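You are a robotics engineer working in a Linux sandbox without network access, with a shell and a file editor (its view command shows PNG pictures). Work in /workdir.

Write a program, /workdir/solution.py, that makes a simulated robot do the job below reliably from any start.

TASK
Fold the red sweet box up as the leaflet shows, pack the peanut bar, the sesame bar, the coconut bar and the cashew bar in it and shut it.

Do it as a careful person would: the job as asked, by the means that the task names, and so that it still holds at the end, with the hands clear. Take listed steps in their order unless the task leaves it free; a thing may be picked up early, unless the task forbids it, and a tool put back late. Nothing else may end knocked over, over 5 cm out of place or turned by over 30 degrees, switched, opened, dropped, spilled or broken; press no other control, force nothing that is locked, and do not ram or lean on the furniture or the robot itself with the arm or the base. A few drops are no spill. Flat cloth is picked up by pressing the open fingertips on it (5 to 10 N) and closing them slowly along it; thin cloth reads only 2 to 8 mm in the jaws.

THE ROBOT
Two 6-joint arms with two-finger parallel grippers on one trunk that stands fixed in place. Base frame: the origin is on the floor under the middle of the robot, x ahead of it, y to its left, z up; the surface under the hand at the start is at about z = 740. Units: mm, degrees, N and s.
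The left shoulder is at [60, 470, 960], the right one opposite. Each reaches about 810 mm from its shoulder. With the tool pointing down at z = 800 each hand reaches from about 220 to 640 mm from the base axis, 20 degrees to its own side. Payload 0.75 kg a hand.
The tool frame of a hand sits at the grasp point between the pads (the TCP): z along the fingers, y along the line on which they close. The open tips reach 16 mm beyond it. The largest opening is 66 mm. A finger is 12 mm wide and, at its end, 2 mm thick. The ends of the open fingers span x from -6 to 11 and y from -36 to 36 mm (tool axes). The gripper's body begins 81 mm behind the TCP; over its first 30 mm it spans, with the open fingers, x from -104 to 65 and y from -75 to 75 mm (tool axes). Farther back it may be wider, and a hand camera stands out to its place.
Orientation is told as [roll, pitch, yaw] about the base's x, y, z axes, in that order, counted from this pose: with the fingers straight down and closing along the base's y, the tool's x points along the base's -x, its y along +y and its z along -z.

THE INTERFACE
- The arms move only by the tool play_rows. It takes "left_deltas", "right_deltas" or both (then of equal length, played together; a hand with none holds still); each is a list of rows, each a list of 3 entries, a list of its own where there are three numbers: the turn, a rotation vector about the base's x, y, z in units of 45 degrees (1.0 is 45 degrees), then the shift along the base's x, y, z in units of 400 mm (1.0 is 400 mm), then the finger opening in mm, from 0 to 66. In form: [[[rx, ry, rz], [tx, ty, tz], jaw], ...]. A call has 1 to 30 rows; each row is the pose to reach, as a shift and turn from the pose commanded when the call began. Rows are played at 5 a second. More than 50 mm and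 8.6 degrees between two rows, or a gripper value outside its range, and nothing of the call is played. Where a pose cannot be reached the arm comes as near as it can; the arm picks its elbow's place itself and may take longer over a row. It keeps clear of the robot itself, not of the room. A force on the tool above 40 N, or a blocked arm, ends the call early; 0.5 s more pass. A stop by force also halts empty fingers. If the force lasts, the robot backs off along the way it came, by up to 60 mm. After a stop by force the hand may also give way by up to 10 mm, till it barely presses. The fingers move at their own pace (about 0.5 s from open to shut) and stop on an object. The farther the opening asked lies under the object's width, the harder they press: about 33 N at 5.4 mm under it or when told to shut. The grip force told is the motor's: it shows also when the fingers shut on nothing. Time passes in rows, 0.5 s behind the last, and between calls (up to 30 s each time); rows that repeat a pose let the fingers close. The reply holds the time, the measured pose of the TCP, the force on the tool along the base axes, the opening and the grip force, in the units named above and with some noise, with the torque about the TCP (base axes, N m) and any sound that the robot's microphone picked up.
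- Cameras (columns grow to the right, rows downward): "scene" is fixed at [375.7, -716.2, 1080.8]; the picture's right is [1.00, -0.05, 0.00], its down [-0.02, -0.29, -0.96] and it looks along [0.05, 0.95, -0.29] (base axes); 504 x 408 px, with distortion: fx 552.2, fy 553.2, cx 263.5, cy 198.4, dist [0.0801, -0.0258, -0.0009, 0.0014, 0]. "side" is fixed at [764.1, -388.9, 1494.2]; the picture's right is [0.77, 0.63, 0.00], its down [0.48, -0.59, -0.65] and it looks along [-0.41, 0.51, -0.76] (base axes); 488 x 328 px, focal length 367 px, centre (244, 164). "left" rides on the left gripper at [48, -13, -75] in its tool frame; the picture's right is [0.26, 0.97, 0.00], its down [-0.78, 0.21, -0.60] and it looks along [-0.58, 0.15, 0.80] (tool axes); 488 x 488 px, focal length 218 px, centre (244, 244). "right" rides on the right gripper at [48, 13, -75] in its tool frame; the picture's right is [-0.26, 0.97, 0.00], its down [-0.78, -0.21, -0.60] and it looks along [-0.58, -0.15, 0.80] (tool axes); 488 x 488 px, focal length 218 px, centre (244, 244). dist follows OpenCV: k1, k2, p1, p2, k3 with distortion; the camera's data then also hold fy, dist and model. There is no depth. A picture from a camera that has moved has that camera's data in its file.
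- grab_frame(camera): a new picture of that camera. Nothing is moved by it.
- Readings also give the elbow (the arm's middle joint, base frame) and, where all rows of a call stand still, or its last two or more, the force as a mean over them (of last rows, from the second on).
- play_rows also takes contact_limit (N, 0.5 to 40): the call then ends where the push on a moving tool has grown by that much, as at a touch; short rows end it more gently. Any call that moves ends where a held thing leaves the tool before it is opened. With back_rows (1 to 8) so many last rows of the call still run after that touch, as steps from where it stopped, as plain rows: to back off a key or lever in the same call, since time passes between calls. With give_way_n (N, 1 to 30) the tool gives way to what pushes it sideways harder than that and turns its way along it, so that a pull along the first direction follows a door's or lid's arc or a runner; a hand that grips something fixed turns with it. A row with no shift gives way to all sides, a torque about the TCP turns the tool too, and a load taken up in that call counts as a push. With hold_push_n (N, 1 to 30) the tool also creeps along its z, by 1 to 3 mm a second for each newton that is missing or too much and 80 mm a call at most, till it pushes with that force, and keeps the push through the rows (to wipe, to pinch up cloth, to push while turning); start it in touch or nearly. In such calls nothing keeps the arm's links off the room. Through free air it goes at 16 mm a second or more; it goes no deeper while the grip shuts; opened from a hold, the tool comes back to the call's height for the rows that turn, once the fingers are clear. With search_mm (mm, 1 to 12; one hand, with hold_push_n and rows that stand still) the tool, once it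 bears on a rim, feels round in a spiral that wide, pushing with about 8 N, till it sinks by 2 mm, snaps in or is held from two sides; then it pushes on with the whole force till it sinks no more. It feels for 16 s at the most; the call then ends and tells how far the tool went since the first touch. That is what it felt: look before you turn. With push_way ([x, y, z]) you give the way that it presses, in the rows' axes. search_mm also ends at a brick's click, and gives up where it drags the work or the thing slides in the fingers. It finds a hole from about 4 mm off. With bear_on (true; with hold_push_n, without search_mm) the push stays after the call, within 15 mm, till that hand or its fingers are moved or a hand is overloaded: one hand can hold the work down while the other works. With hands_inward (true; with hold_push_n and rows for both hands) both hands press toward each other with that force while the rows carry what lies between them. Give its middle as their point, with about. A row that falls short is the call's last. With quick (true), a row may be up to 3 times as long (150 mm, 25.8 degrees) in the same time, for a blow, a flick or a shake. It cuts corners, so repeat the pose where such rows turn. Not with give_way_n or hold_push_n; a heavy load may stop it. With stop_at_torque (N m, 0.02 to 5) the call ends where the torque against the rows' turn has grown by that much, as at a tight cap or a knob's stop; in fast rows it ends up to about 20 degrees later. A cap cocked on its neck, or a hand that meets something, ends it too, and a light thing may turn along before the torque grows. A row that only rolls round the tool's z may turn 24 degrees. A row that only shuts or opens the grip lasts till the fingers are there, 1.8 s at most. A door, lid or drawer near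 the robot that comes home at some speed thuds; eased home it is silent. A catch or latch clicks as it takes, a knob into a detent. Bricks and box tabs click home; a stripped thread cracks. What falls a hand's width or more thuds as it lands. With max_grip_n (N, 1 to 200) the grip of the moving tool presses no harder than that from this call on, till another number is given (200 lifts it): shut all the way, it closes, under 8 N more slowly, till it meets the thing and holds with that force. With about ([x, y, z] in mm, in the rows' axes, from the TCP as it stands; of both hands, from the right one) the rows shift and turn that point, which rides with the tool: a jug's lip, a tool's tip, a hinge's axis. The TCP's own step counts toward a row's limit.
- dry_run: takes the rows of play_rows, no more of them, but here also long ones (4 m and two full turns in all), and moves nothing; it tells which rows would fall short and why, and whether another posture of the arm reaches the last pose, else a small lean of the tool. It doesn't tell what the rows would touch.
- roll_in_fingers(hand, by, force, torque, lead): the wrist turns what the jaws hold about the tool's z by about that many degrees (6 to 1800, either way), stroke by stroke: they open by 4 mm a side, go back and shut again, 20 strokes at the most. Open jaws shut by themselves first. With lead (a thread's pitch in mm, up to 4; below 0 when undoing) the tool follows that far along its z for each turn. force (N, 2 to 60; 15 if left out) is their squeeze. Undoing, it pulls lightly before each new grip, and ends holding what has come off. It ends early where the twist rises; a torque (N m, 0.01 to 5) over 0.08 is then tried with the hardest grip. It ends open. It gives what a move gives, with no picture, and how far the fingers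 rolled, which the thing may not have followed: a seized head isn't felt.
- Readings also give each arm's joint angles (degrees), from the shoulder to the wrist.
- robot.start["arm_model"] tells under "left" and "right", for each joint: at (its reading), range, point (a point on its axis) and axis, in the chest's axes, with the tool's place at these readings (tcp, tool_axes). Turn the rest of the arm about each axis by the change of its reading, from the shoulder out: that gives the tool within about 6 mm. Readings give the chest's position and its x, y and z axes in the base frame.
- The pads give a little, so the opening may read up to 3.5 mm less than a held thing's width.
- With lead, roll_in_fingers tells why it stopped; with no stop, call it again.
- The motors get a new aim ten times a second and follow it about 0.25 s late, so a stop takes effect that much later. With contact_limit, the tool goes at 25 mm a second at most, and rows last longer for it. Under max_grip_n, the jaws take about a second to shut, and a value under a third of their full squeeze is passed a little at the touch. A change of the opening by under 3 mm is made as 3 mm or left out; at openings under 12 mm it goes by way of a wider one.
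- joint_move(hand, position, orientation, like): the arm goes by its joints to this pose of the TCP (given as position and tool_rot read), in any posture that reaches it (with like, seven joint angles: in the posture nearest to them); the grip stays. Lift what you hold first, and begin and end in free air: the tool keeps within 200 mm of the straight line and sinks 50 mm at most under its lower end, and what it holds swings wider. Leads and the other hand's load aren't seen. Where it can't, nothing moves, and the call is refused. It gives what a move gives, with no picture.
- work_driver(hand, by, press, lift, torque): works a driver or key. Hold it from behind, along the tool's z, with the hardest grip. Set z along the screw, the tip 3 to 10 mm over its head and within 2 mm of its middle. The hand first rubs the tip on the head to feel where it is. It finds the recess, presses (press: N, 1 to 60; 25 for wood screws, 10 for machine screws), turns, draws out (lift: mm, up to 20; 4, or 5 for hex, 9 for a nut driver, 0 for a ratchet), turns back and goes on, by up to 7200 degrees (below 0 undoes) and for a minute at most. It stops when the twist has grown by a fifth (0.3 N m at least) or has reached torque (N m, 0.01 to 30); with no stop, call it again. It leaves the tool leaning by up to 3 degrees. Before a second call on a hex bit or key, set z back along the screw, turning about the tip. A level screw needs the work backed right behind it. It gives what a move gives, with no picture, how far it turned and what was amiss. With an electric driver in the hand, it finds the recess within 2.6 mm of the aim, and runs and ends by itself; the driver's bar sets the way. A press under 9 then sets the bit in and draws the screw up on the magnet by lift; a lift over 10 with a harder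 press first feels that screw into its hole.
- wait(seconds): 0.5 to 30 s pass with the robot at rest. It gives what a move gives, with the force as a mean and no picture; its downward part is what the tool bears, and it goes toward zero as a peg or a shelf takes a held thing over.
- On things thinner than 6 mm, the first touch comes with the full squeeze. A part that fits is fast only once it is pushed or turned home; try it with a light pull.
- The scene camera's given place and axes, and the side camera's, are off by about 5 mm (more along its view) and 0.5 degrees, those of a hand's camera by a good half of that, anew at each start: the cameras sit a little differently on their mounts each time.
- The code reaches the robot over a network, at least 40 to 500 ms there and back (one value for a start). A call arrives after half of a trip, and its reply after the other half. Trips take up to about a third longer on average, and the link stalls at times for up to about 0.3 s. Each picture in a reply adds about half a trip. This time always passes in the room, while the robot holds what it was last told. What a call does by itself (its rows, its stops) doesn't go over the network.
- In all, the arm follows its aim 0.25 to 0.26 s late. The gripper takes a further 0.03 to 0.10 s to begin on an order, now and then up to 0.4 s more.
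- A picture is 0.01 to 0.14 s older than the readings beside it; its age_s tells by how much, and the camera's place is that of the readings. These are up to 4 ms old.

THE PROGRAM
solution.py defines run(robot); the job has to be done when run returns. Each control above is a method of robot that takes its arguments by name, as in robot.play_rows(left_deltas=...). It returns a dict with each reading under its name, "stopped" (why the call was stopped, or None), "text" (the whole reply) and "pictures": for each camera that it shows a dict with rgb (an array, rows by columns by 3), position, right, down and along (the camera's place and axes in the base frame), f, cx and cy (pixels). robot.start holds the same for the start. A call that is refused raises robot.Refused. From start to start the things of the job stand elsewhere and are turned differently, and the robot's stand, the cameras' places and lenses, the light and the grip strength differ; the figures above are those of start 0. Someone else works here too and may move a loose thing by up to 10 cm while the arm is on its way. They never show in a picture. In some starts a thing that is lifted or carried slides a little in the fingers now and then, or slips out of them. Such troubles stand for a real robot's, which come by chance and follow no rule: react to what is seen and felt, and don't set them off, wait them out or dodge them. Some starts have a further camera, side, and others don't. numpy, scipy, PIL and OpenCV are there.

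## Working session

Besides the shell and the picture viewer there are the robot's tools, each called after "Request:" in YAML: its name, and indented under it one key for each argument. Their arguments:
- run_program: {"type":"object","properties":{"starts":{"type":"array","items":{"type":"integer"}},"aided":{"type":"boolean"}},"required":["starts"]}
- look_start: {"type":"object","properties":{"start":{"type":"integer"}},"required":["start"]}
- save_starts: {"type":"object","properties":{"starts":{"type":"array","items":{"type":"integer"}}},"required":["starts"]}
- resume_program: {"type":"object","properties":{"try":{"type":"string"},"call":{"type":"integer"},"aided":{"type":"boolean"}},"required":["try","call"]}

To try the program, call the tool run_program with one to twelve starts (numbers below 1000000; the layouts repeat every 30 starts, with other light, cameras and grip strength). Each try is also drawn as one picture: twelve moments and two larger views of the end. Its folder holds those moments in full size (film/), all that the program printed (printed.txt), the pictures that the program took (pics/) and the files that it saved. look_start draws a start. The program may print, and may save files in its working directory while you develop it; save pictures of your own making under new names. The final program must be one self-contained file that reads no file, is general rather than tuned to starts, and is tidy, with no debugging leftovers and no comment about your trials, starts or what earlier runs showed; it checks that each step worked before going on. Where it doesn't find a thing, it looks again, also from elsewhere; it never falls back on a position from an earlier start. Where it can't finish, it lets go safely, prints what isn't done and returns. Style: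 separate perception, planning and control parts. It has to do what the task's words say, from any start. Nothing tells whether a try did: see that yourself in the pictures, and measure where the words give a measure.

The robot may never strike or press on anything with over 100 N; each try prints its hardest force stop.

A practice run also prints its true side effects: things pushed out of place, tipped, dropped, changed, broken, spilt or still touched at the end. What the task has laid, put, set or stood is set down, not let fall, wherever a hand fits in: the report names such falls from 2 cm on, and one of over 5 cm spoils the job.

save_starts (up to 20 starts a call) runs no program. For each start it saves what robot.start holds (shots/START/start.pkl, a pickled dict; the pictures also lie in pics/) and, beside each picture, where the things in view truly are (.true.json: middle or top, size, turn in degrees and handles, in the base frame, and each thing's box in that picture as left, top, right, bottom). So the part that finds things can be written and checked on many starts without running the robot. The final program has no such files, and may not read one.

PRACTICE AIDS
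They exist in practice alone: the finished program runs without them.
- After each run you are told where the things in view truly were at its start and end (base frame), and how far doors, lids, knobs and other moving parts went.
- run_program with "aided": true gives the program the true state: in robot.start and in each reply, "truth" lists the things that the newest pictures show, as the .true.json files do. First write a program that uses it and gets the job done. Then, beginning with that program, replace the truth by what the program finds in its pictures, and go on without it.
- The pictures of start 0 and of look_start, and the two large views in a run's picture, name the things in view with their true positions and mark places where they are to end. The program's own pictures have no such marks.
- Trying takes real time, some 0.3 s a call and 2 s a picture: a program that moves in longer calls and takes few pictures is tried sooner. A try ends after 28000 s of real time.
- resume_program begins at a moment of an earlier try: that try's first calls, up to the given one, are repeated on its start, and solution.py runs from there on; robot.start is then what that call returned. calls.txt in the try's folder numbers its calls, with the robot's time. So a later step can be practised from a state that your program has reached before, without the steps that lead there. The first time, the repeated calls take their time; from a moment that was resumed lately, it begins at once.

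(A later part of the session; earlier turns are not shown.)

```bash
cd /workdir && cat src/20_perception.py
```

```text
# ==================================================================== perception

class View:
    """One picture with its camera.  eye and R are moved to their best estimates by World."""

    def __init__(self, name, picture):
        self.name, self.rgb = name, picture["rgb"]
        self.eye = self.told_eye = np.array(picture["position"], float)
        self.R = self.told_R = squared_up(np.transpose([picture[k] for k in ("right", "down", "along")]))
        self.focal = vec(picture["f"], picture.get("fy") or picture["f"])
        self.centre = vec(picture["cx"], picture["cy"]) - 0.5
        self.dist = picture.get("dist")
        self.pixel = np.linalg.norm(self.eye - vec(370, 0, TABLE)) / self.focal[0]
        self.q = self.gap = None
        self.image = cv2.GaussianBlur(self.rgb.astype(np.float32), (0, 0), 0.7)
        r, g, b = cv2.split(self.image)
        self.size = vec(r.shape[1], r.shape[0])
        self.light = np.maximum(r, np.maximum(g, b))
        self.redness = r - np.maximum(g, b)
        self.red = ((self.redness > 0.22 * r + 4) & (g - b < 0.5 * self.redness)).astype(np.float32)
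        self.dark = 0.27 * np.percentile(self.light, 85)
        self.clear = np.float32(self.light > self.dark)
        self.evidence = np.where(self.red > 0, 1, -self.clear)
        around = cv2.morphologyEx(np.maximum(self.redness, 0), cv2.MORPH_CLOSE, np.ones((9, 9), np.uint8))
        self.groove = np.clip((around - self.redness) / (around + 10), 0, 1) * (around > 15)

    def silhouette(self, parts):
        """A mask of the convex solids that these clouds of points span."""
        mask = np.zeros(self.red.shape, np.uint8)
        for points in parts:
            pixels = self.project(points[(points - self.eye) @ self.R[:, 2] > 15])
            if len(pixels):
                cv2.fillConvexPoly(mask, cv2.convexHull(np.int32(pixels * 4)), 1, shift=2)
        return mask

    def cover(self, parts):
        """Take no evidence against anything from where these parts of the robot lie in the picture."""
        self.clear[cv2.dilate(self.silhouette(parts), np.ones((5, 5), np.uint8)) > 0] = 0
        self.evidence = np.where(self.red > 0, 1, -self.clear)

    def project(self, points):
        X = (points - self.eye) @ self.R
        depth = np.maximum(X[..., 2], 1e-3)
        x, y = X[..., 0] / depth, X[..., 1] / depth
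        if self.dist is not None:
            k1, k2, p1, p2, k3 = self.dist
            r2 = np.minimum(x * x + y * y, 1)
            k = 1 + r2 * (k1 + r2 * (k2 + r2 * k3))
            x, y = x * k + 2 * p1 * x * y + p2 * (r2 + 2 * x * x), y * k + p1 * (r2 + 2 * y * y) + 2 * p2 * x * y
        return np.stack([x, y], -1) * self.focal + self.centre

    def rays(self, pixels):
        x = (np.asarray(pixels, float) - self.centre) / self.focal
        if self.dist is not None and x.size:
            x = cv2.undistortPoints(x.reshape(-1, 1, 2), np.eye(3), vec(*self.dist)).reshape(x.shape)
        return np.concatenate([x, np.ones(x.shape[:-1] + (1,))], -1) @ self.R.T

    def shows(self, points, pixels, border=3):
        ahead = (points - self.eye) @ self.R[:, 2] > 25
        return ahead & (pixels > border).all(-1) & (pixels < self.size - 1 - border).all(-1)

    def read(self, image, points):
        """Values of an image where these points lie in it, and 0 for points out of the picture."""
        pixels = self.project(points)
        return sample(image, pixels) * self.shows(points, pixels)

    def colours(self):
        """Hue, saturation and brightness, all relative to the grey of the table."""
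        points = lattice(np.arange(220, 600, 12), np.arange(-420, 420, 12), TABLE).reshape(-1, 3)
        rgb = np.transpose([self.read(channel, points) for channel in cv2.split(self.image)])
        grey = rgb[(rgb.max(1) > 1.3 * self.dark) & (rgb.min(1) > 0.7 * rgb.max(1))]
        grey = np.median(grey, 0) if len(grey) > 5 else np.full(3, self.dark / 0.27)
        return cv2.split(cv2.cvtColor(np.float32(self.image / grey), cv2.COLOR_RGB2HSV))

    def slope(self, points, normals):
        """Pixels along each picture normal for a shift of each point by 1 mm along x, y, z."""
        X, n = (points - self.eye) @ self.R, normals * self.focal
        return np.c_[n / X[:, 2:], -(n * X[:, :2]).sum(1) / X[:, 2] ** 2] @ self.R.T


def sample(image, pixels):
    return map_coordinates(image, [pixels[..., 1], pixels[..., 0]], order=1, mode="nearest")


def across(view, points, tangents, inward):
    """Pixels of edge points, their picture normals pointing away from inward, and pixels per mm."""
    pixels = view.project(points)
    along = view.project(points + tangents) - pixels
    scale = np.linalg.norm(along, axis=1) + 1e-9
    normals = np.c_[along[:, 1], -along[:, 0]] / scale[:, None]
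    normals *= -np.sign(((view.project(inward) - pixels) * normals).sum(1))[:, None]
    return pixels, normals, scale


def steepest_fall(profiles, allowed, steps, least):
    """Where each profile (at half-pixel steps) falls most, and whether it falls enough."""
    fall, steps = profiles[:, 4:-8] - profiles[:, 8:-4], steps[6:-6]
    score = np.where(allowed, fall, 0) * (1 - 0.3 * (steps / steps[-1]) ** 2)
    rows, j = np.arange(len(score)), score.argmax(1)
    found = (score[rows, j] > least) & (j > 0) & (j < len(steps) - 1)
    j = np.clip(j, 1, len(steps) - 2)
    a, b, c = fall[rows, j - 1], fall[rows, j], fall[rows, j + 1]
    return steps[j] + 0.25 * np.clip((a - c) / np.minimum(a - 2 * b + c, -1e-6), -2, 2), found


def search_lines(pixels, normals, reach):
    steps = np.arange(-reach - 3, reach + 3.01, 0.5)
    return steps, pixels[:, None] + normals[:, None] * steps[None, :, None]


def in_sight(box, view, points):
    """Which of these points on the box the picture shows, unhidden by the box itself."""
    sight = points - view.eye
    unhidden = box.first_hit(view.eye, sight)[1] > 1 - 1.5 / np.linalg.norm(sight, axis=1)
    return unhidden & view.shows(points, view.project(points))


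def rim_axes(box):
    """For each rim point: along the rim, into the inner face, and out of the panel."""
    axes = box.axes[RIM_PANEL]
    tangent, face = np.einsum("nij,nj->ni", axes[:, :, :2], RIM[:, 3:5]), axes[:, :, 2]
    return tangent, face, np.cross(tangent, face)


def outline_edges(box, view, reach):
    """Match the outline of the box against the red in the picture.

    Returns the panels, points, picture normals, matched pixels and weights of the matches.
    """
    outer, (tangent, face, outward) = box.rim(0), rim_axes(box)
    inner_seen = (((view.eye - outer) * face).sum(1) > CARD / 2)[:, None]
    near, far = outer + face * CARD * inner_seen, outer + face * CARD * ~inner_seen
    rim_seen = ((view.eye - outer) * outward).sum(1) > 0
    rim_lit = (rim_seen & (outward[:, 2] > np.where(inner_seen, face, -face)[:, 2] - 0.3))[:, None]
    points = np.where(rim_lit, far, near)
    pixels, normals, scale = across(view, points, tangent, np.where(rim_lit, near, points - outward))
    dark_rim = np.where(rim_seen, np.abs(((view.project(far) - pixels) * normals).sum(1)), 0)[:, None]
    i = np.nonzero(in_sight(box, view, points) & (scale > 0.12))[0]
    for beyond in (1.0, 3.0):
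        i = i[box.first_hit(view.eye, view.rays(pixels[i] + normals[i] * (dark_rim[i] + beyond)))[0] < 0]
    steps, lines = search_lines(pixels[i], normals[i], reach)
    red = sample(view.red, lines)
    behind = sample(view.clear, lines[:, 12:] + (normals[i] * dark_rim[i])[:, None])
    allowed = (red[:, :-12] > 0.5) & (red[:, 12:] < 0.5) & (behind > 0.5)
    shift, found = steepest_fall(sample(view.redness, lines), allowed, steps, 6)
    i, shift = i[found], shift[found]
    return RIM_PANEL[i], points[i], normals[i], pixels[i] + normals[i] * shift[:, None], np.minimum(1, scale[i] * 4 / 3)


def cut_rims(box, view):
    """The rim points where the picture should show the card's cut, which is not red, with red on both sides."""
    points, (tangent, face, outward) = box.rim(), rim_axes(box)
    sight = view.eye - points
    distance = np.linalg.norm(sight, axis=1)
    width = CARD * (sight * outward).sum(1) / distance ** 2 * view.focal[0]
    pixels, normals, scale = across(view, points, tangent, points + face)
    i = np.nonzero(CUT & (width > 0.8) & (width < 8) & (scale > 0.2) & (points[:, 2] > TABLE + 6))[0]
    i = i[in_sight(box, view, points[i])]
    for side in (-1, 1):
        i = i[box.first_hit(view.eye, view.rays(pixels[i] + side * normals[i] * (width[i, None] / 2 + 2)))[0] >= 0]
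    return RIM_PANEL[i], points[i], normals[i], pixels[i], np.minimum(1, scale[i])


def rim_edges(box, view, reach):
    """Match cut rims that lie before other panels against the grooves in the red; returns as outline_edges does."""
    panel, points, normals, pixels, weight = cut_rims(box, view)
    steps, lines = search_lines(pixels, normals, reach)
    groove = sample(view.groove, lines)
    peak = (groove * (1 - 0.5 * (steps / steps[-1]) ** 2)).argmax(1)
    depth = groove[np.arange(len(peak)), peak]
    share = np.maximum(groove - 0.5 * depth[:, None], 0) * (np.abs(steps - steps[peak, None]) < 4)
    shift = share @ steps / (share.sum(1) + 1e-9)
    i = (depth > 0.25) & (np.abs(shift) < reach)
    return panel[i], points[i], normals[i], pixels[i] + normals[i] * shift[i, None], 0.5 * weight[i]


def finger_edges(view, p, R, reach):
    """Match the ends of the open fingers against the dark shapes in their own camera's picture."""
    s, points, tangents, inward = SIGN[view.name], [], [], []
    for side, near_x, far_x in ((-s, 13.7, -3.2), (s, 12.9, -5.9)):
        corners = [vec(x, side * view.gap / 2, z) for x, z in ((near_x, 0), (7.9, TIP_Z), (-2.3, TIP_Z), (far_x, 0))]
        for a, b in zip(corners, corners[1:]):
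            for t in np.linspace(0.2, 0.8, 7):
                points.append(a + (b - a) * t)
                tangents.append(unit(b - a))
                inward.append(vec(TIP_X, a[1], 5))
    points = np.array(points) @ R.T + p
    pixels, normals, _ = across(view, points, np.array(tangents) @ R.T, np.array(inward) @ R.T + p)
    steps, lines = search_lines(pixels, normals, reach)
    light = sample(view.light, lines)
    allowed = (light[:, :-12] < 1.3 * view.dark) & (light[:, 12:] > 1.7 * light[:, :-12])
    shift, found = steepest_fall(-light, allowed, steps, 12)
    return points[found], normals[found], (pixels + normals * shift[:, None])[found]


def find_blank(views):
    """The flat blank, by matching its shape to the red on the table: the best fit and the best one end for end.

    The list is empty if no blank is seen.
    """
    cell, half, fits = 5.0, 60, []
    table = lattice(np.arange(-100, 900, cell), np.arange(-700, 700, cell), TABLE + CARD)
    votes = np.float32(sum(view.read(view.evidence, table) * (0.3 if view.name in HANDS else 1) for view in views))
    for yaw in range(-180, 180, 3):
        shape = np.zeros((2 * half + 1, 2 * half + 1), np.uint8)
        for outline in OUTLINES:
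            corners = outline @ turn((0, 0, yaw))[:2, :2].T / cell + half
            cv2.fillConvexPoly(shape, np.int32(corners * 16), 1, shift=4)
        pattern = 2.0 * shape - cv2.dilate(shape, np.ones((7, 7), np.uint8))
        pattern[cv2.erode(shape, np.ones((9, 9), np.uint8)) > 0] = 0.3
        score = cv2.filter2D(votes, -1, np.float32(pattern), borderType=cv2.BORDER_CONSTANT)
        k = np.unravel_index(score.argmax(), score.shape)
        fits.append((score[k], *table[k][:2], yaw))
    best = max(fits)
    blanks = [FLAT.moved(*fit[1:]) for fit in (best, max(fit for fit in fits if cosd(fit[3] - best[3]) < 0))]
    return blanks if agreement(blanks[0], views) > 0.25 * BLANK_AREA else []


def agreement(box, views, rims=False):
    """The area of red, in square mm, that a box in this state explains, less the area where red is missing."""
    total, panels = 0.0, np.split(box.rim(), np.flatnonzero(np.diff(RIM_PANEL)) + 1)
    for view in views:
        mask = view.silhouette(panels)
        total += cv2.mean(view.evidence, mask)[0] * cv2.countNonZero(mask) * view.pixel ** 2
        if rims and view.name in HANDS:
            total += 50 * (sample(view.groove, cut_rims(box, view)[3]) - 0.15).sum()
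    return total


def search_place(box, views):
    """Shift and turn the box, in ever smaller steps, for as long as it agrees better with the pictures."""
    best = agreement(box, views)
    for step in (32, 16, 8, 4):
        for _ in range(8):
            trials = [box.moved(*box.state[[0, 1, 5]] + step * way) for axis in np.diag([1, 1, 0.4]) for way in (axis, -axis)]
            scores = [agreement(trial, views) for trial in trials]
            if max(scores) < best + 40 * step:
                break
            box, best = trials[np.argmax(scores)], max(scores)
    return box


def displaced(box, views):
    """The box at another place, if the views clearly show it there; else None."""
    found = search_place(box, views)
    return found if found.off(box) > 12 and agreement(found, views) > agreement(box, views) + 2000 else None


def search_angles(box, views, names):
    """Try each of these creases all through its range, also against the next one, and keep what agrees best."""
    guess, slots = box.state, [5 + INDEX[name] for name in names]
    axis = dict(zip(names, np.eye(len(guess))[slots]))
    ways = list(axis.values()) + [axis[a] - axis[b] for a in names for b in names
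                                  if CARRIED_BY[INDEX[b], INDEX[a]] and a != b]

    def worth(state):
        return agreement(Box(state), views, rims=True) - 100 * np.log1p(((state - guess) / 10) ** 2).sum()

    state = guess
    for steps in (np.arange(-96, 61, 6), np.arange(-9, 10, 3)):
        for way in ways:
            trials = [s for s in state + steps[:, None] * way if (s[slots] > np.minimum(guess[slots], 0) - 13).all() and (s[slots] < 115).all()]
            state = max(trials, key=worth, default=state)
    return Box(state)


def bar_pattern():
    """Points over a bar's top, with weights that favour colour round the label and none on it."""
    points = lattice(np.arange(-40, 40.1, 2), np.arange(-16, 16.1, 2), BAR[2]).reshape(-1, 3)
    label = np.linalg.norm(np.maximum(np.abs(points[:, :2]) - (LABEL / 2 - 6), 0), axis=1) < 6.5
    return points, np.where(label, -0.5 / label.sum(), 0.5 / (~label).sum())


BAR_TOP, BAR_WEIGHTS = bar_pattern()


def tint(view, name):
    """1 where the picture has the colour of this bar, -1 where it has not, 0 where it is too dark to tell."""
    (hue, saturation, brightness), (wanted, leeway) = view.colours(), HUES[name]
    chroma = saturation * brightness / (brightness + 0.2)
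    coloured = np.clip((chroma - 0.08) / 0.14, 0, 1) * (np.abs(wrap(hue - wanted)) < leeway)
    return cv2.GaussianBlur(np.where((view.clear == 0) & (coloured < 0.5), 0, 2 * coloured - 1), (0, 0), 0.8)


def find_bar(views, name, near=None, least=0.4):
    """The bar of this name as these views show it, or None.  near is where it should be, which is tried first."""
    tints = [tint(view, name) for view in views]

    def matches(bar):
        return vec(*[view.read(image, BAR_TOP @ bar.R.T + bar.p) @ BAR_WEIGHTS for view, image in zip(views, tints)])

    def refine(first):
        sharp = vec(*[min(2, view.focal[0] / np.linalg.norm(view.eye - first.p)) ** 2 for view in views])

        def moved(by):
            return Bar(*first.p + vec(*by[:2], 0), first.yaw + by[2])

        bar = moved(minimize(lambda by: -matches(moved(by)) @ sharp / sharp.max(), np.zeros(3), method="Nelder-Mead",
                             options={"initial_simplex": np.eye(4, 3) * vec(4, 4, 6), "xatol": 0.2, "fatol": 0.002}).x)
        return matches(bar).max(), bar

    def candidate(floor, cell=3.0):
        table = lattice(np.arange(150, 720, cell), np.arange(-650, 650, cell), floor + BAR[2])
        votes = np.float32(sum(np.maximum(view.read(image, table), 0) for view, image in zip(views, tints)))
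        best = (-np.inf,)
        for yaw in range(0, 180, 12):
            pattern = np.zeros((33, 33), np.float32)
            column, row = np.int32(np.round((BAR_TOP @ turn((0, 0, yaw)).T)[:, :2] / cell) + 16).T
            np.add.at(pattern, (row, column), BAR_WEIGHTS)
            score = cv2.filter2D(votes, -1, pattern, borderType=cv2.BORDER_CONSTANT)
            k = np.unravel_index(score.argmax(), score.shape)
            best = max(best, (score[k], *table[k][:2], floor, yaw))
        return Bar(*best[1:])

    found = [refine(near)] if near else []
    for floor in (TABLE, TABLE + CARD + BAR[2]):
        if not found or max(match for match, _ in found) < 0.65:
            found.append(refine(candidate(floor)))
    match, bar = max(found, key=lambda pair: pair[0] + 0.1 * (pair is found[0]))
    return bar if match > least else None


def on_table(views, points, middle):
    """Which points of this lattice lie within the straight lines that bound the table around y = middle."""
    square, x, y = np.ones((5, 5), np.uint8), points[0, :, 0], points[:, 0, 1]
    weights = [view.read(cv2.dilate(view.clear, square), points) for view in views]
    steps = [view.read(cv2.morphologyEx(np.log(view.light + 8), cv2.MORPH_GRADIENT, square), points) for view in views]
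    edges = (weights * np.minimum(steps, 0.3)).sum(0) / (sum(weights) + 0.3)
    lines = cv2.morphologyEx(edges, cv2.MORPH_TOPHAT, np.ones((9, 9), np.uint8))
    ends = y[(np.percentile(lines[:, (x > 280) & (x < 560)], 30, axis=1) > 0.045) & (np.abs(y - middle) > 200)]
    between = (y > max(ends[ends < middle], default=-np.inf)) & (y < min(ends[ends > middle], default=np.inf))
    front = max(x[(np.percentile(lines[between], 45, axis=0) > 0.06) & (x < 280)], default=0)
    return between[:, None] & (x > front)


def bare_table(views, points, middle):
    """Which points of this lattice some view shows as bare table: grey, evenly lit and free of edges."""
    bare = np.zeros(points.shape[:-1], bool)
    for view in views:
        _, saturation, brightness = view.colours()
        rough = cv2.morphologyEx(brightness, cv2.MORPH_GRADIENT, np.ones((5, 5), np.uint8))
        grey = (saturation < 0.14) & (brightness > 0.55) & (brightness < 1.8) & (rough < 0.18 * brightness)
        bare |= view.read(np.float32(grey), points) > 0.9
    return bare & on_table(views, points, middle)


class World:
    """One Gaussian estimate of the arms' reading errors, the cameras' mounts and the box."""

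    ARM_SPREAD = [1.2, 0.8, 0.8, 2.8, 1.8, 3.0] + [2.5] * 3 + [0.3] * 3 + [3.0] * 3 + [0.3] * 3
    PART = {"left": slice(0, 18), "right": slice(18, 36), "scene": slice(36, 42), "side": slice(42, 48),
            "box": slice(48, 53 + len(PANELS))}

    def __init__(self, chains):
        self.chains = chains
        fixed = [6.0] * 3 + [0.5] * 3
        spread = self.ARM_SPREAD * 2 + fixed * 2 + [20, 20, 0.1, 0.05, 0.05, 5] + [0.3] * (len(PANELS) - 1)
        self.x = np.zeros(len(spread))
        self.x[self.PART["box"].start + 2] = TABLE
        self.cov = np.diag(np.square(spread))

    @property
    def box(self):
        return Box(self.x[self.PART["box"]])

    def slot(self, name):
        pose = {"x": 0, "y": 1, "z": 2, "roll": 3, "pitch": 4, "yaw": 5}
        return self.PART["box"].start + (pose[name] if name in pose else 5 + INDEX[name])

    def expect(self, name, value, spread):
        """Forget what was known of one number of the box and take this guess for it."""
        i = self.slot(name)
        self.cov[i, :] = self.cov[:, i] = 0
        self.cov[i, i] = spread ** 2
        self.x[i] = value

    def spread(self, name):
        return np.sqrt(self.cov[self.slot(name), self.slot(name)])

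    def tool(self, hand, q):
        """True pose of the TCP at these joint readings."""
        x, shoulder = self.x[self.PART[hand]], self.chains[hand].points[1]
        p, R = self.chains[hand].pose(q + x[:6])
        stand = turn(x[9:12])
        return stand @ (p - shoulder) + shoulder + x[6:9], stand @ R

    def joints(self, hand, p, R, near):
        """Joint readings at which the TCP truly has this pose, and by how much they miss it."""
        x, shoulder = self.x[self.PART[hand]], self.chains[hand].points[1]
        stand = turn(x[9:12]).T
        q, miss = self.chains[hand].solve(stand @ (p - x[6:9] - shoulder) + shoulder, stand @ R, near + x[:6])
        return q - x[:6], miss

    def parts(self, hand, q, gap):
        """Clouds of points that span the fingers, the blocks of the hand, the forearm and the upper arm."""
        (p, R), joints = self.tool(hand, q), self.chains[hand].frames(q + self.x[self.PART[hand]][:6])[2]
        return [part @ R.T + p for part in hand_parts(gap)] + [
            np.vstack([joints[a] + 45 * BALL, joints[b] + 45 * BALL]) for a, b in ((4, 3), (3, 2), (2, 1))]

    def place(self, view, jitter=np.zeros(6)):
        """Put the view's camera at its best estimate; returns how that depends on the unknowns."""
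        part, D = self.PART[view.name], np.zeros((6, len(self.x)))
        x = self.x[part]
        if view.name in HANDS:
            p, R = self.tool(view.name, view.q)
            offset, axes = camera_mount(view.name)
            view.eye, view.R = p + R @ (offset + x[12:15]), R @ turn(x[15:18]) @ axes
            chain, zero = self.chains[view.name], np.zeros((3, 3))
            D[:, part] = np.hstack([chain.jacobian(view.q + x[:6], view.eye), np.block(
                [[np.eye(3), -skew(view.eye - chain.points[1]) * DEG, R, zero], [zero, np.eye(3), zero, R]])])
        else:
            view.eye, view.R = view.told_eye + x[:3], turn(x[3:]) @ view.told_R
            D[:, part] = np.eye(6)
        view.eye, view.R = view.eye + jitter[:3], turn(jitter[3:]) @ view.R
        return D

    def assume(self, box, names=(), shift=5.0):
        """Take the place of this box, and its angles at these creases, as rough guesses."""
        for name in names:
            self.expect(name, box[name], 7)
        for name, value, spread in zip(("x", "y", "yaw"), box.state[[0, 1, 5]], (shift, shift, 0.4 * shift)):
            self.expect(name, value, spread)

    def calibrate(self, blanks, scene, views):
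        """Learn all errors from views of the flat blank, starting from the one of these blanks that fits best."""
        before, results = (self.x, self.cov), []
        for blank in blanks:
            self.x, self.cov = map(np.copy, before)
            self.assume(blank, shift=15)
            self.absorb([scene], (10, 6, 3))
            for hand in HANDS:
                self.align(hand, views)
            results.append((self.absorb(views, (24, 16, 10, 6, 3, 3), fingers=True), self.x, self.cov))
        _, self.x, self.cov = max(results, key=lambda result: result[0])

    def align(self, hand, views):
        """Search coarsely for the errors of a wrist's three readings that lay the box on the red in its views."""
        wrist, box = self.x[self.PART[hand]][3:6], self.box
        views = [view for view in views if view.name == hand]

        def worth(errors):
            wrist[:] = errors
            for view in views:
                self.place(view)
            return agreement(box, views) - 10 * errors @ errors

        steps, best = np.mgrid[-1:2, -1:2, -1:2].reshape(3, -1).T, np.zeros(3)
        for step in (5, 3, 3, 2, 1):
            best = max(best + step * steps, key=worth)
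        worth(best)

    def update(self, views, names):
        """Find the box anew in these views, with any angles at these creases; returns the number of good matches.

        Several first guesses are refined, and the one that explains the pictures best is kept.
        """
        for name in list(PANELS)[1:]:
            self.cov[self.slot(name), self.slot(name)] += float(abs(self.box[name]) > 5)
        boxes = [self.box, search_angles(self.box, views, names)]
        shifted = search_place(boxes[1], views)
        if shifted.off(boxes[1]) > 12:
            boxes += [search_angles(search_place(boxes[0], views), views, names), shifted]
        before, results = (self.x, self.cov), []
        for k, box in enumerate(boxes):
            if all(box.off(other) > 3 for other in boxes[:k]):
                self.x, self.cov = map(np.copy, before)
                self.assume(box, names)
                matches = self.absorb(views, (14, 8, 5, 3, 3))
                results.append((matches + agreement(self.box, views) / 100 - 6 * k, matches, self.x, self.cov))
        _, matches, self.x, self.cov = max(results, key=lambda result: result[0])
        for view in views:
            self.place(view)
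        return matches

    def absorb(self, views, reaches=(8, 5, 3, 3), fingers=False, jitter=1.0):
        """Refine all unknowns by these views; returns the number of good edge matches."""
        n, prior = len(self.x), np.r_[self.x, np.zeros(6 * len(views))]
        stiffness = np.diag(np.r_[np.zeros(n), np.tile(1 / np.square(jitter * vec(.4, .4, .4, .1, .1, .1)), len(views))])
        stiffness[:n, :n] = np.linalg.inv(self.cov)
        state = prior.copy()
        for reach in reaches:
            noise, matches = max(0.7, reach / 5), [None] * len(views)
            for _ in range(4):
                box, normal, pull, good = self.box, stiffness.copy(), stiffness @ (prior - state), 0
                for k, view in enumerate(views):
                    own = slice(n + 6 * k, n + 6 * k + 6)
                    D = self.place(view, state[own])
                    if matches[k] is None:
                        matches[k] = self._match(box, view, reach, fingers)
                    J, miss, weight = self._linearise(box, view, D, *matches[k], len(state), own)
                    weight = weight / (1 + (miss / noise) ** 2) / (3 * noise ** 2)
                    normal += J.T @ (J * weight[:, None])
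                    pull += J.T @ (weight * miss)
                    good += int((np.abs(miss) < 1).sum())
                state += np.linalg.solve(normal, pull)
                self.x = state[:n].copy()
        self.cov = np.linalg.inv(normal)[:n, :n]
        return good

    def _match(self, box, view, reach, fingers):
        panel, points, normals, pixels, weight = map(
            np.concatenate, zip(outline_edges(box, view, reach), rim_edges(box, view, min(reach, 6))))
        flat = np.einsum("ni,nij->nj", points - box.origins[panel], box.axes[panel])
        own = None
        if fingers and view.name in HANDS and view.gap > 60:
            p, R = self._tool_of(view)
            tips, tip_normals, tip_pixels = finger_edges(view, p, R, reach)
            own = (tips - p) @ R, tip_normals, tip_pixels
        return (panel, flat, normals, pixels, weight), own

    def _tool_of(self, view):
        x, (offset, axes) = self.x[self.PART[view.name]], camera_mount(view.name)
        R = view.R @ (turn(x[15:18]) @ axes).T
        return view.eye - R @ (offset + x[12:15]), R

    def _linearise(self, box, view, D, edges, tips, size, own):
        panel, flat, normals, pixels, weight = edges
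        points = np.einsum("nij,nj->ni", box.axes[panel], flat) + box.origins[panel]
        G, J, first = view.slope(points, normals), np.zeros((len(panel), size)), self.PART["box"].start
        J[:, own] = -np.c_[G, np.cross(points - view.eye, G) * DEG]
        J[:, :len(self.x)] = J[:, own] @ D
        J[:, first:first + 6] = np.c_[G, np.cross(points - box.p, G) * DEG]
        swing = (np.cross(box.hinges, points[:, None] - box.pivots) * G[:, None]).sum(2) * DEG
        J[:, first + 6:len(self.x)] = (swing * CARRIED_BY[panel])[:, 1:]
        miss = ((pixels - view.project(points)) * normals).sum(1)
        if tips is not None:
            p, R = self._tool_of(view)
            points, mount = tips[0] @ R.T + p, self.PART[view.name].start + 12
            G, K = view.slope(points, tips[1]), np.zeros((len(points), size))
            K[:, mount:mount + 6] = -np.c_[G @ R, np.cross(points - view.eye, G) @ R * DEG]
            J, weight = np.vstack([J, K]), np.r_[weight, np.ones(len(K))]
            miss = np.r_[miss, ((tips[2] - view.project(points)) * tips[1]).sum(1)]
        return J, miss, weight
```

```bash
cd /workdir && cat src/30_control.py
```

```text
# ======================================================================= control

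class Mirror:
    """The robot with left and right exchanged, so that one plan serves a box on either half of the table."""

    def __init__(self, robot):
        start = robot.start
        self.robot, self.Refused, self.start = robot, robot.Refused, self._reflect(start)
        self.start["chest position"] = FLIP * start["chest position"]
        self.start["chest axes"] = np.outer(FLIP, FLIP) * start["chest axes"]
        self.start["arm_model"] = {}
        for hand in HANDS:
            model = start["arm_model"][OTHER[hand]]
            self.start["arm_model"][hand] = {
                **model, "point": FLIP * model["point"], "axis": -FLIP * model["axis"], "tcp": FLIP * model["tcp"],
                "tool_axes": np.outer(FLIP, FLIP) * model["tool_axes"]}

    @staticmethod
    def _reflect(reply):
        seen = {"stopped": reply.get("stopped"), "text": reply.get("text"), "pictures": {}}
        for hand in HANDS:
            for key, factor in (("_position", FLIP), ("_tool_rot", -FLIP), ("_force", FLIP), ("_torque", -FLIP),
                                ("_joint angles", 1), ("_finger_gap", 1), ("_gripper_force", 1)):
                if OTHER[hand] + key in reply:
                    seen[hand + key] = np.multiply(factor, reply[OTHER[hand] + key])
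        for name, picture in (reply.get("pictures") or {}).items():
            rgb, dist = picture["rgb"], picture.get("dist")
            seen["pictures"][OTHER.get(name, name)] = {
                **picture, **{key: FLIP * picture[key] for key in ("position", "down", "along")},
                "right": -FLIP * picture["right"], "rgb": rgb[:, ::-1], "cx": rgb.shape[1] - picture["cx"],
                "dist": None if dist is None else vec(1, 1, 1, -1, 1) * dist}
        return seen

    def play_rows(self, left_deltas=None, right_deltas=None, **options):
        for key, rows in (("right_deltas", left_deltas), ("left_deltas", right_deltas)):
            if rows:
                options[key] = [[(-FLIP * spin).tolist(), (FLIP * shift).tolist(), jaw] for spin, shift, jaw in rows]
        return self._reflect(self.robot.play_rows(**options))

    def grab_frame(self, camera):
        return self._reflect(self.robot.grab_frame(camera=OTHER.get(camera, camera)))

    def wait(self, seconds):
        return self._reflect(self.robot.wait(seconds=seconds))


class Pose:
    """A true pose of a hand: where its point (tool frame) is, its axes, its opening and its push.

    load holds points, in the tool frame, on a bar between the fingers.
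    """

    def __init__(self, at, R, jaw=0.0, point=TIP, push=(0, 0, 0), load=None):
        self.at, self.R, self.jaw, self.point, self.push = vec(*at), R, float(jaw), point, vec(*push)
        self.load = load

    @property
    def tcp(self):
        return self.at - self.R @ self.point

    def but(self, **changes):
        return Pose(**{**vars(self), **changes})

    def shifted(self, shift):
        return self.but(at=self.at + shift)

    def turned(self, pivot, rotvec):
        return self.but(at=pivot + turn(rotvec) @ (self.at - pivot), R=turn(rotvec) @ self.R)

    def backed(self, distance):
        return self.but(at=self.at - distance * self.R[:, 2], push=(0, 0, 0))

    def flipped(self):
        """The same place of the fingers with the hand turned half round."""
        return self.but(R=self.R @ np.diag([-1, -1, 1]), point=self.point * vec(-1, -1, 1) + vec(2 * TIP_X, 0, 0))

    def outline(self):
        parts = hand_parts(self.jaw) if self.load is None else [self.load, *hand_parts(BAR[1])]
        return np.vstack(parts) @ self.R.T + self.tcp

    def toward(self, other, share):
        start = self.tcp + self.R @ other.point
        return Pose(start + (other.at - start) * share, turn(turn_of(other.R @ self.R.T) * share) @ self.R,
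                    self.jaw + (other.jaw - self.jaw) * share, other.point,
                    self.push + (other.push - self.push) * share, other.load)

    def off(self, other):
        """A distance that takes in place, turn and opening."""
        return (np.linalg.norm(self.tcp - other.tcp) + 2 * np.linalg.norm(turn_of(self.R @ other.R.T))
                + 0.3 * abs(self.jaw - other.jaw))


class Arm:
    """What is known of one arm: its readings, its command, and how the joints trail that command."""

    FRICTION = vec(0.17, 0.73, 0.42, 0.22, 0.27, 0.2)
    STIFFNESS = vec(70, 240, 250, 85, 250, 20) * 1000 * DEG ** 2
    WEIGHT = 9.0

    def __init__(self, hand, chain, reply):
        self.hand, self.chain = hand, chain
        self.read(reply)
        self.jaw = min(66.0, self.gap)
        self.offset, self.friction, self.lean = np.zeros(6), self.FRICTION.copy(), np.zeros(6)
        self.doubt = np.tile(np.diag([0.3, 0.05]) ** 2, (6, 1, 1))
        self.resync()

    def read(self, reply):
        hand = self.hand
        if hand + "_position" in reply:
            rough = np.array(reply[hand + "_joint angles"])[[0, 1, 3, 4, 5, 6]]
            pose = vec(*reply[hand + "_position"]), attitude(*reply[hand + "_tool_rot"])
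            self.q = self.chain.solve(*pose, rough)[0]
            self.gap, self.grip = reply[hand + "_finger_gap"], reply[hand + "_gripper_force"]
            self.force, self.torque = vec(*reply[hand + "_force"]), vec(*reply[hand + "_torque"])

    def aim(self, q, lead=0.0):
        """The command that holds the joints at q against the hand's weight, led by further degrees."""
        p, R = self.chain.pose(q)
        sag = self.WEIGHT * self.chain.jacobian(q, p - 100 * R[:, 2])[2] / self.STIFFNESS
        p, R = self.chain.pose(q + sag + lead)
        return p + self.offset[:3], turn(self.offset[3:]) @ R

    def give(self, point):
        """The mm by which this point of the hand yields to a newton, as a matrix."""
        J = self.chain.jacobian(self.q, point)[:3]
        return J / self.STIFFNESS @ J.T

    def resync(self):
        """The command is unknown after a call that ended early: start anew from the readings."""
        self.command = self.aim(self.q)
        self.doubt[:, 0, 0] += 0.5 ** 2
        self.goal = None

    def learn(self, wanted, travelled):
        """Correct the command's offset and the joints' friction by how far they ended from the wanted angles."""
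        change = np.zeros((6, 2))
        for j in range(6):
            self.doubt[j, 0, 0] += 0.03 ** 2 + (0.001 * min(travelled, 150)) ** 2
            h = vec(1, self.lean[j])
            gain = self.doubt[j] @ h / (h @ self.doubt[j] @ h + 0.07 ** 2)
            change[j] = gain * (wanted[j] - self.q[j])
            self.doubt[j] -= np.outer(gain, h @ self.doubt[j])
        self.offset += self.chain.jacobian(self.q) @ change[:, 0]
        self.friction = np.clip(self.friction + change[:, 1], 0.5 * self.FRICTION, 1.5 * self.FRICTION)


class Rig:
    """Moves the hands through true poses and takes pictures."""

    def __init__(self, robot):
        start = robot.start
        self.robot, self.reply = robot, start
        chains = {h: Chain(start["arm_model"][h], start["chest position"], start["chest axes"]) for h in HANDS}
        self.world = World(chains)
        self.arms = {h: Arm(h, chains[h], start) for h in HANDS}
        self.holds, self.clicked = {}, False

    def view(self, name, picture=None):
        view = View(name, picture or self.robot.grab_frame(camera=name)["pictures"][name])
        if name in HANDS:
            arm, (offset, axes) = self.arms[name], camera_mount(name)
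            R = view.told_R @ axes.T
            view.q, view.gap = arm.chain.solve(view.told_eye - R @ offset, R, arm.q)[0], arm.gap
        self.world.place(view)
        for hand, arm in self.arms.items():
            view.cover(self.world.parts(hand, arm.q, arm.gap)[:2 if hand == name else None])
        return view

    def pose(self, hand, point=TIP):
        """Where the hand truly is."""
        arm = self.arms[hand]
        p, R = self.world.tool(hand, arm.q)
        return Pose(p + R @ point, R, arm.jaw, point)

    def goal(self, hand):
        """Where the hand was last told to be."""
        return self.arms[hand].goal or self.pose(hand)

    def bulk(self, hand):
        """Points on a hand and, with a margin, around its forearm."""
        elbow, _, wrist = self.world.chains[hand].frames(self.arms[hand].q)[2][2:5]
        return np.vstack([self.goal(hand).outline(), *(p + 60 * BALL for p in np.linspace(elbow, wrist, 9))])

    def move(self, paths, step=30.0, swing=7.0, free=True, within=None, **options):
        """Take hands through their waypoints together, in rows of so many mm and degrees.

        free: the hands end touching nothing; within: then mend the last pose till it is that near (mm).
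        Hands that do not end free are kept in holds.
        """
        paths = {h: [w] if isinstance(w, Pose) else list(w) for h, w in paths.items()}
        self.holds = {h: pose for h, pose in self.holds.items() if h not in paths}
        self._run(paths, step, swing, free, options)
        if not free:
            self.holds.update({h: w[-1] for h, w in paths.items()})
        for _ in range(3 if within else 0):
            off = {h: w[-1:] for h, w in paths.items()
                   if np.linalg.norm(self.pose(h, w[-1].point).at - w[-1].at) > within}
            if not off or any(np.linalg.norm(self.arms[h].force) > 20 for h in off):
                break
            for hand in off:
                self.arms[hand].goal = None
            self._run(off, step, swing, True, options)

    def _run(self, paths, step, swing, free, options):
        """Play paths to their end; card that slips off a finger stops a call, and then the rest is played anew."""
        for _ in range(10):
            self._press_again()
            rows = self._interpolate(paths, step, swing)
            if self._play(rows, free, options):
                return
            if "left the tool" not in (self.reply["stopped"] or ""):
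                break
            here = {h: self.pose(h).but(jaw=self.arms[h].gap) for h in rows}
            reached = np.argmin(sum(vec(*map(here[h].off, rows[h])) for h in rows))
            paths = {h: w[min(reached + 1, len(w) - 1):] for h, w in rows.items()}
        raise Trouble(self.reply["stopped"] or "a pose was out of reach")

    def _interpolate(self, paths, step, swing):
        now, rows = {h: self.goal(h) for h in paths}, {h: [] for h in paths}
        for k in range(max(map(len, paths.values()))):
            then = {h: w[min(k, len(w) - 1)] for h, w in paths.items()}
            n = max(max(np.linalg.norm(then[h].tcp - now[h].tcp) / step,
                        np.linalg.norm(turn_of(then[h].R @ now[h].R.T)) / swing,
                        np.linalg.norm(then[h].push - now[h].push) / 3) for h in paths)
            n = max(1, int(np.ceil(n - 0.05)))
            for h in paths:
                rows[h] += [now[h].toward(then[h], (i + 1) / n) for i in range(n)]
            now = then
        return rows

    def _commands(self, hand, poses, free):
        """Commanded poses that lead the joints by their friction; also the last wanted readings."""
        arm, commands = self.arms[hand], []
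        q = arm.q if arm.goal is None else self.world.joints(hand, arm.goal.tcp, arm.goal.R, arm.q)[0]
        anchor = q.copy()
        for pose in poses:
            q, miss = self.world.joints(hand, pose.tcp, pose.R, q)
            if miss > 3:
                raise Trouble(f"the {hand} hand cannot reach {np.round(pose.at)}")
            moved = np.abs(q - anchor) > 0.04
            arm.lean[moved], anchor[moved] = np.sign(q - anchor)[moved], q[moved]
            load = pose.push @ arm.chain.jacobian(q, pose.at)[:3] / arm.STIFFNESS
            commands.append((*arm.aim(q, load + arm.friction * arm.lean), pose.jaw))
        if free:
            commands += [commands[-1]] * 2 + [(*arm.aim(q), poses[-1].jaw)]
        return commands, q

    def _within_row_limits(self, commands):
        last, rows = {h: self.arms[h].command for h in commands}, {h: [] for h in commands}
        for row in zip(*commands.values()):
            steps = {h: (p - last[h][0], turn_of(R @ last[h][1].T), jaw) for h, (p, R, jaw) in zip(commands, row)}
            n = 1 + int(max(max(np.linalg.norm(shift) / 48, np.linalg.norm(spin) / 8.4)
                            for shift, spin, _ in steps.values()))
            for hand, (shift, spin, jaw) in steps.items():
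                p, R = last[hand][:2]
                rows[hand] += [(p + shift * k / n, turn(spin * k / n) @ R, jaw) for k in range(1, n + 1)]
                last[hand] = rows[hand][-1]
        return rows

    def _play(self, rows, free, options):
        commands, wanted, before = {}, {}, {h: self.pose(h).at for h in rows}
        for hand, poses in rows.items():
            if self.arms[hand].goal is None:
                self.arms[hand].lean[:] = 0
            commands[hand], wanted[hand] = self._commands(hand, poses, free)
        commands = self._within_row_limits(commands)
        while any(commands.values()):
            deltas = {}
            for hand, chunk in commands.items():
                arm = self.arms[hand]
                p0, R0 = arm.command
                deltas[hand + "_deltas"] = [[(turn_of(R @ R0.T) / 45).tolist(), ((p - p0) / 400).tolist(), jaw]
                                            for p, R, jaw in chunk[:30]]
                *arm.command, arm.jaw = chunk[:30][-1]
                commands[hand] = chunk[30:]
            if not self.call(self.robot.play_rows, **deltas, **options):
                for hand in HANDS if self.reply["stopped"] else rows:
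                    self.arms[hand].resync()
                return False
        for hand, poses in rows.items():
            arm = self.arms[hand]
            arm.goal = poses[-1]
            if free:
                arm.learn(wanted[hand], np.linalg.norm(self.pose(hand).at - before[hand]))
        return True

    def _press_again(self):
        """A stop slackens both arms, so a hand that was holding something has to press anew."""
        for _ in range(4):
            slack = {h: [pose] for h, pose in self.holds.items() if self.arms[h].goal is None}
            if slack:
                self._play(self._interpolate(slack, 10, 5), False, {})

    def call(self, control, **arguments):
        """Use a control of the robot and take in its readings; tells whether it ran to its end."""
        try:
            self.reply = control(**arguments)
        except self.robot.Refused as refusal:
            for arm in self.arms.values():
                arm.resync()
            raise Trouble(f"the robot refused a call: {refusal}") from refusal
        for arm in self.arms.values():
            arm.read(self.reply)
        self.clicked |= "click" in self.reply["text"]
        return not self.reply["stopped"] and "out of reach" not in self.reply["text"]
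```

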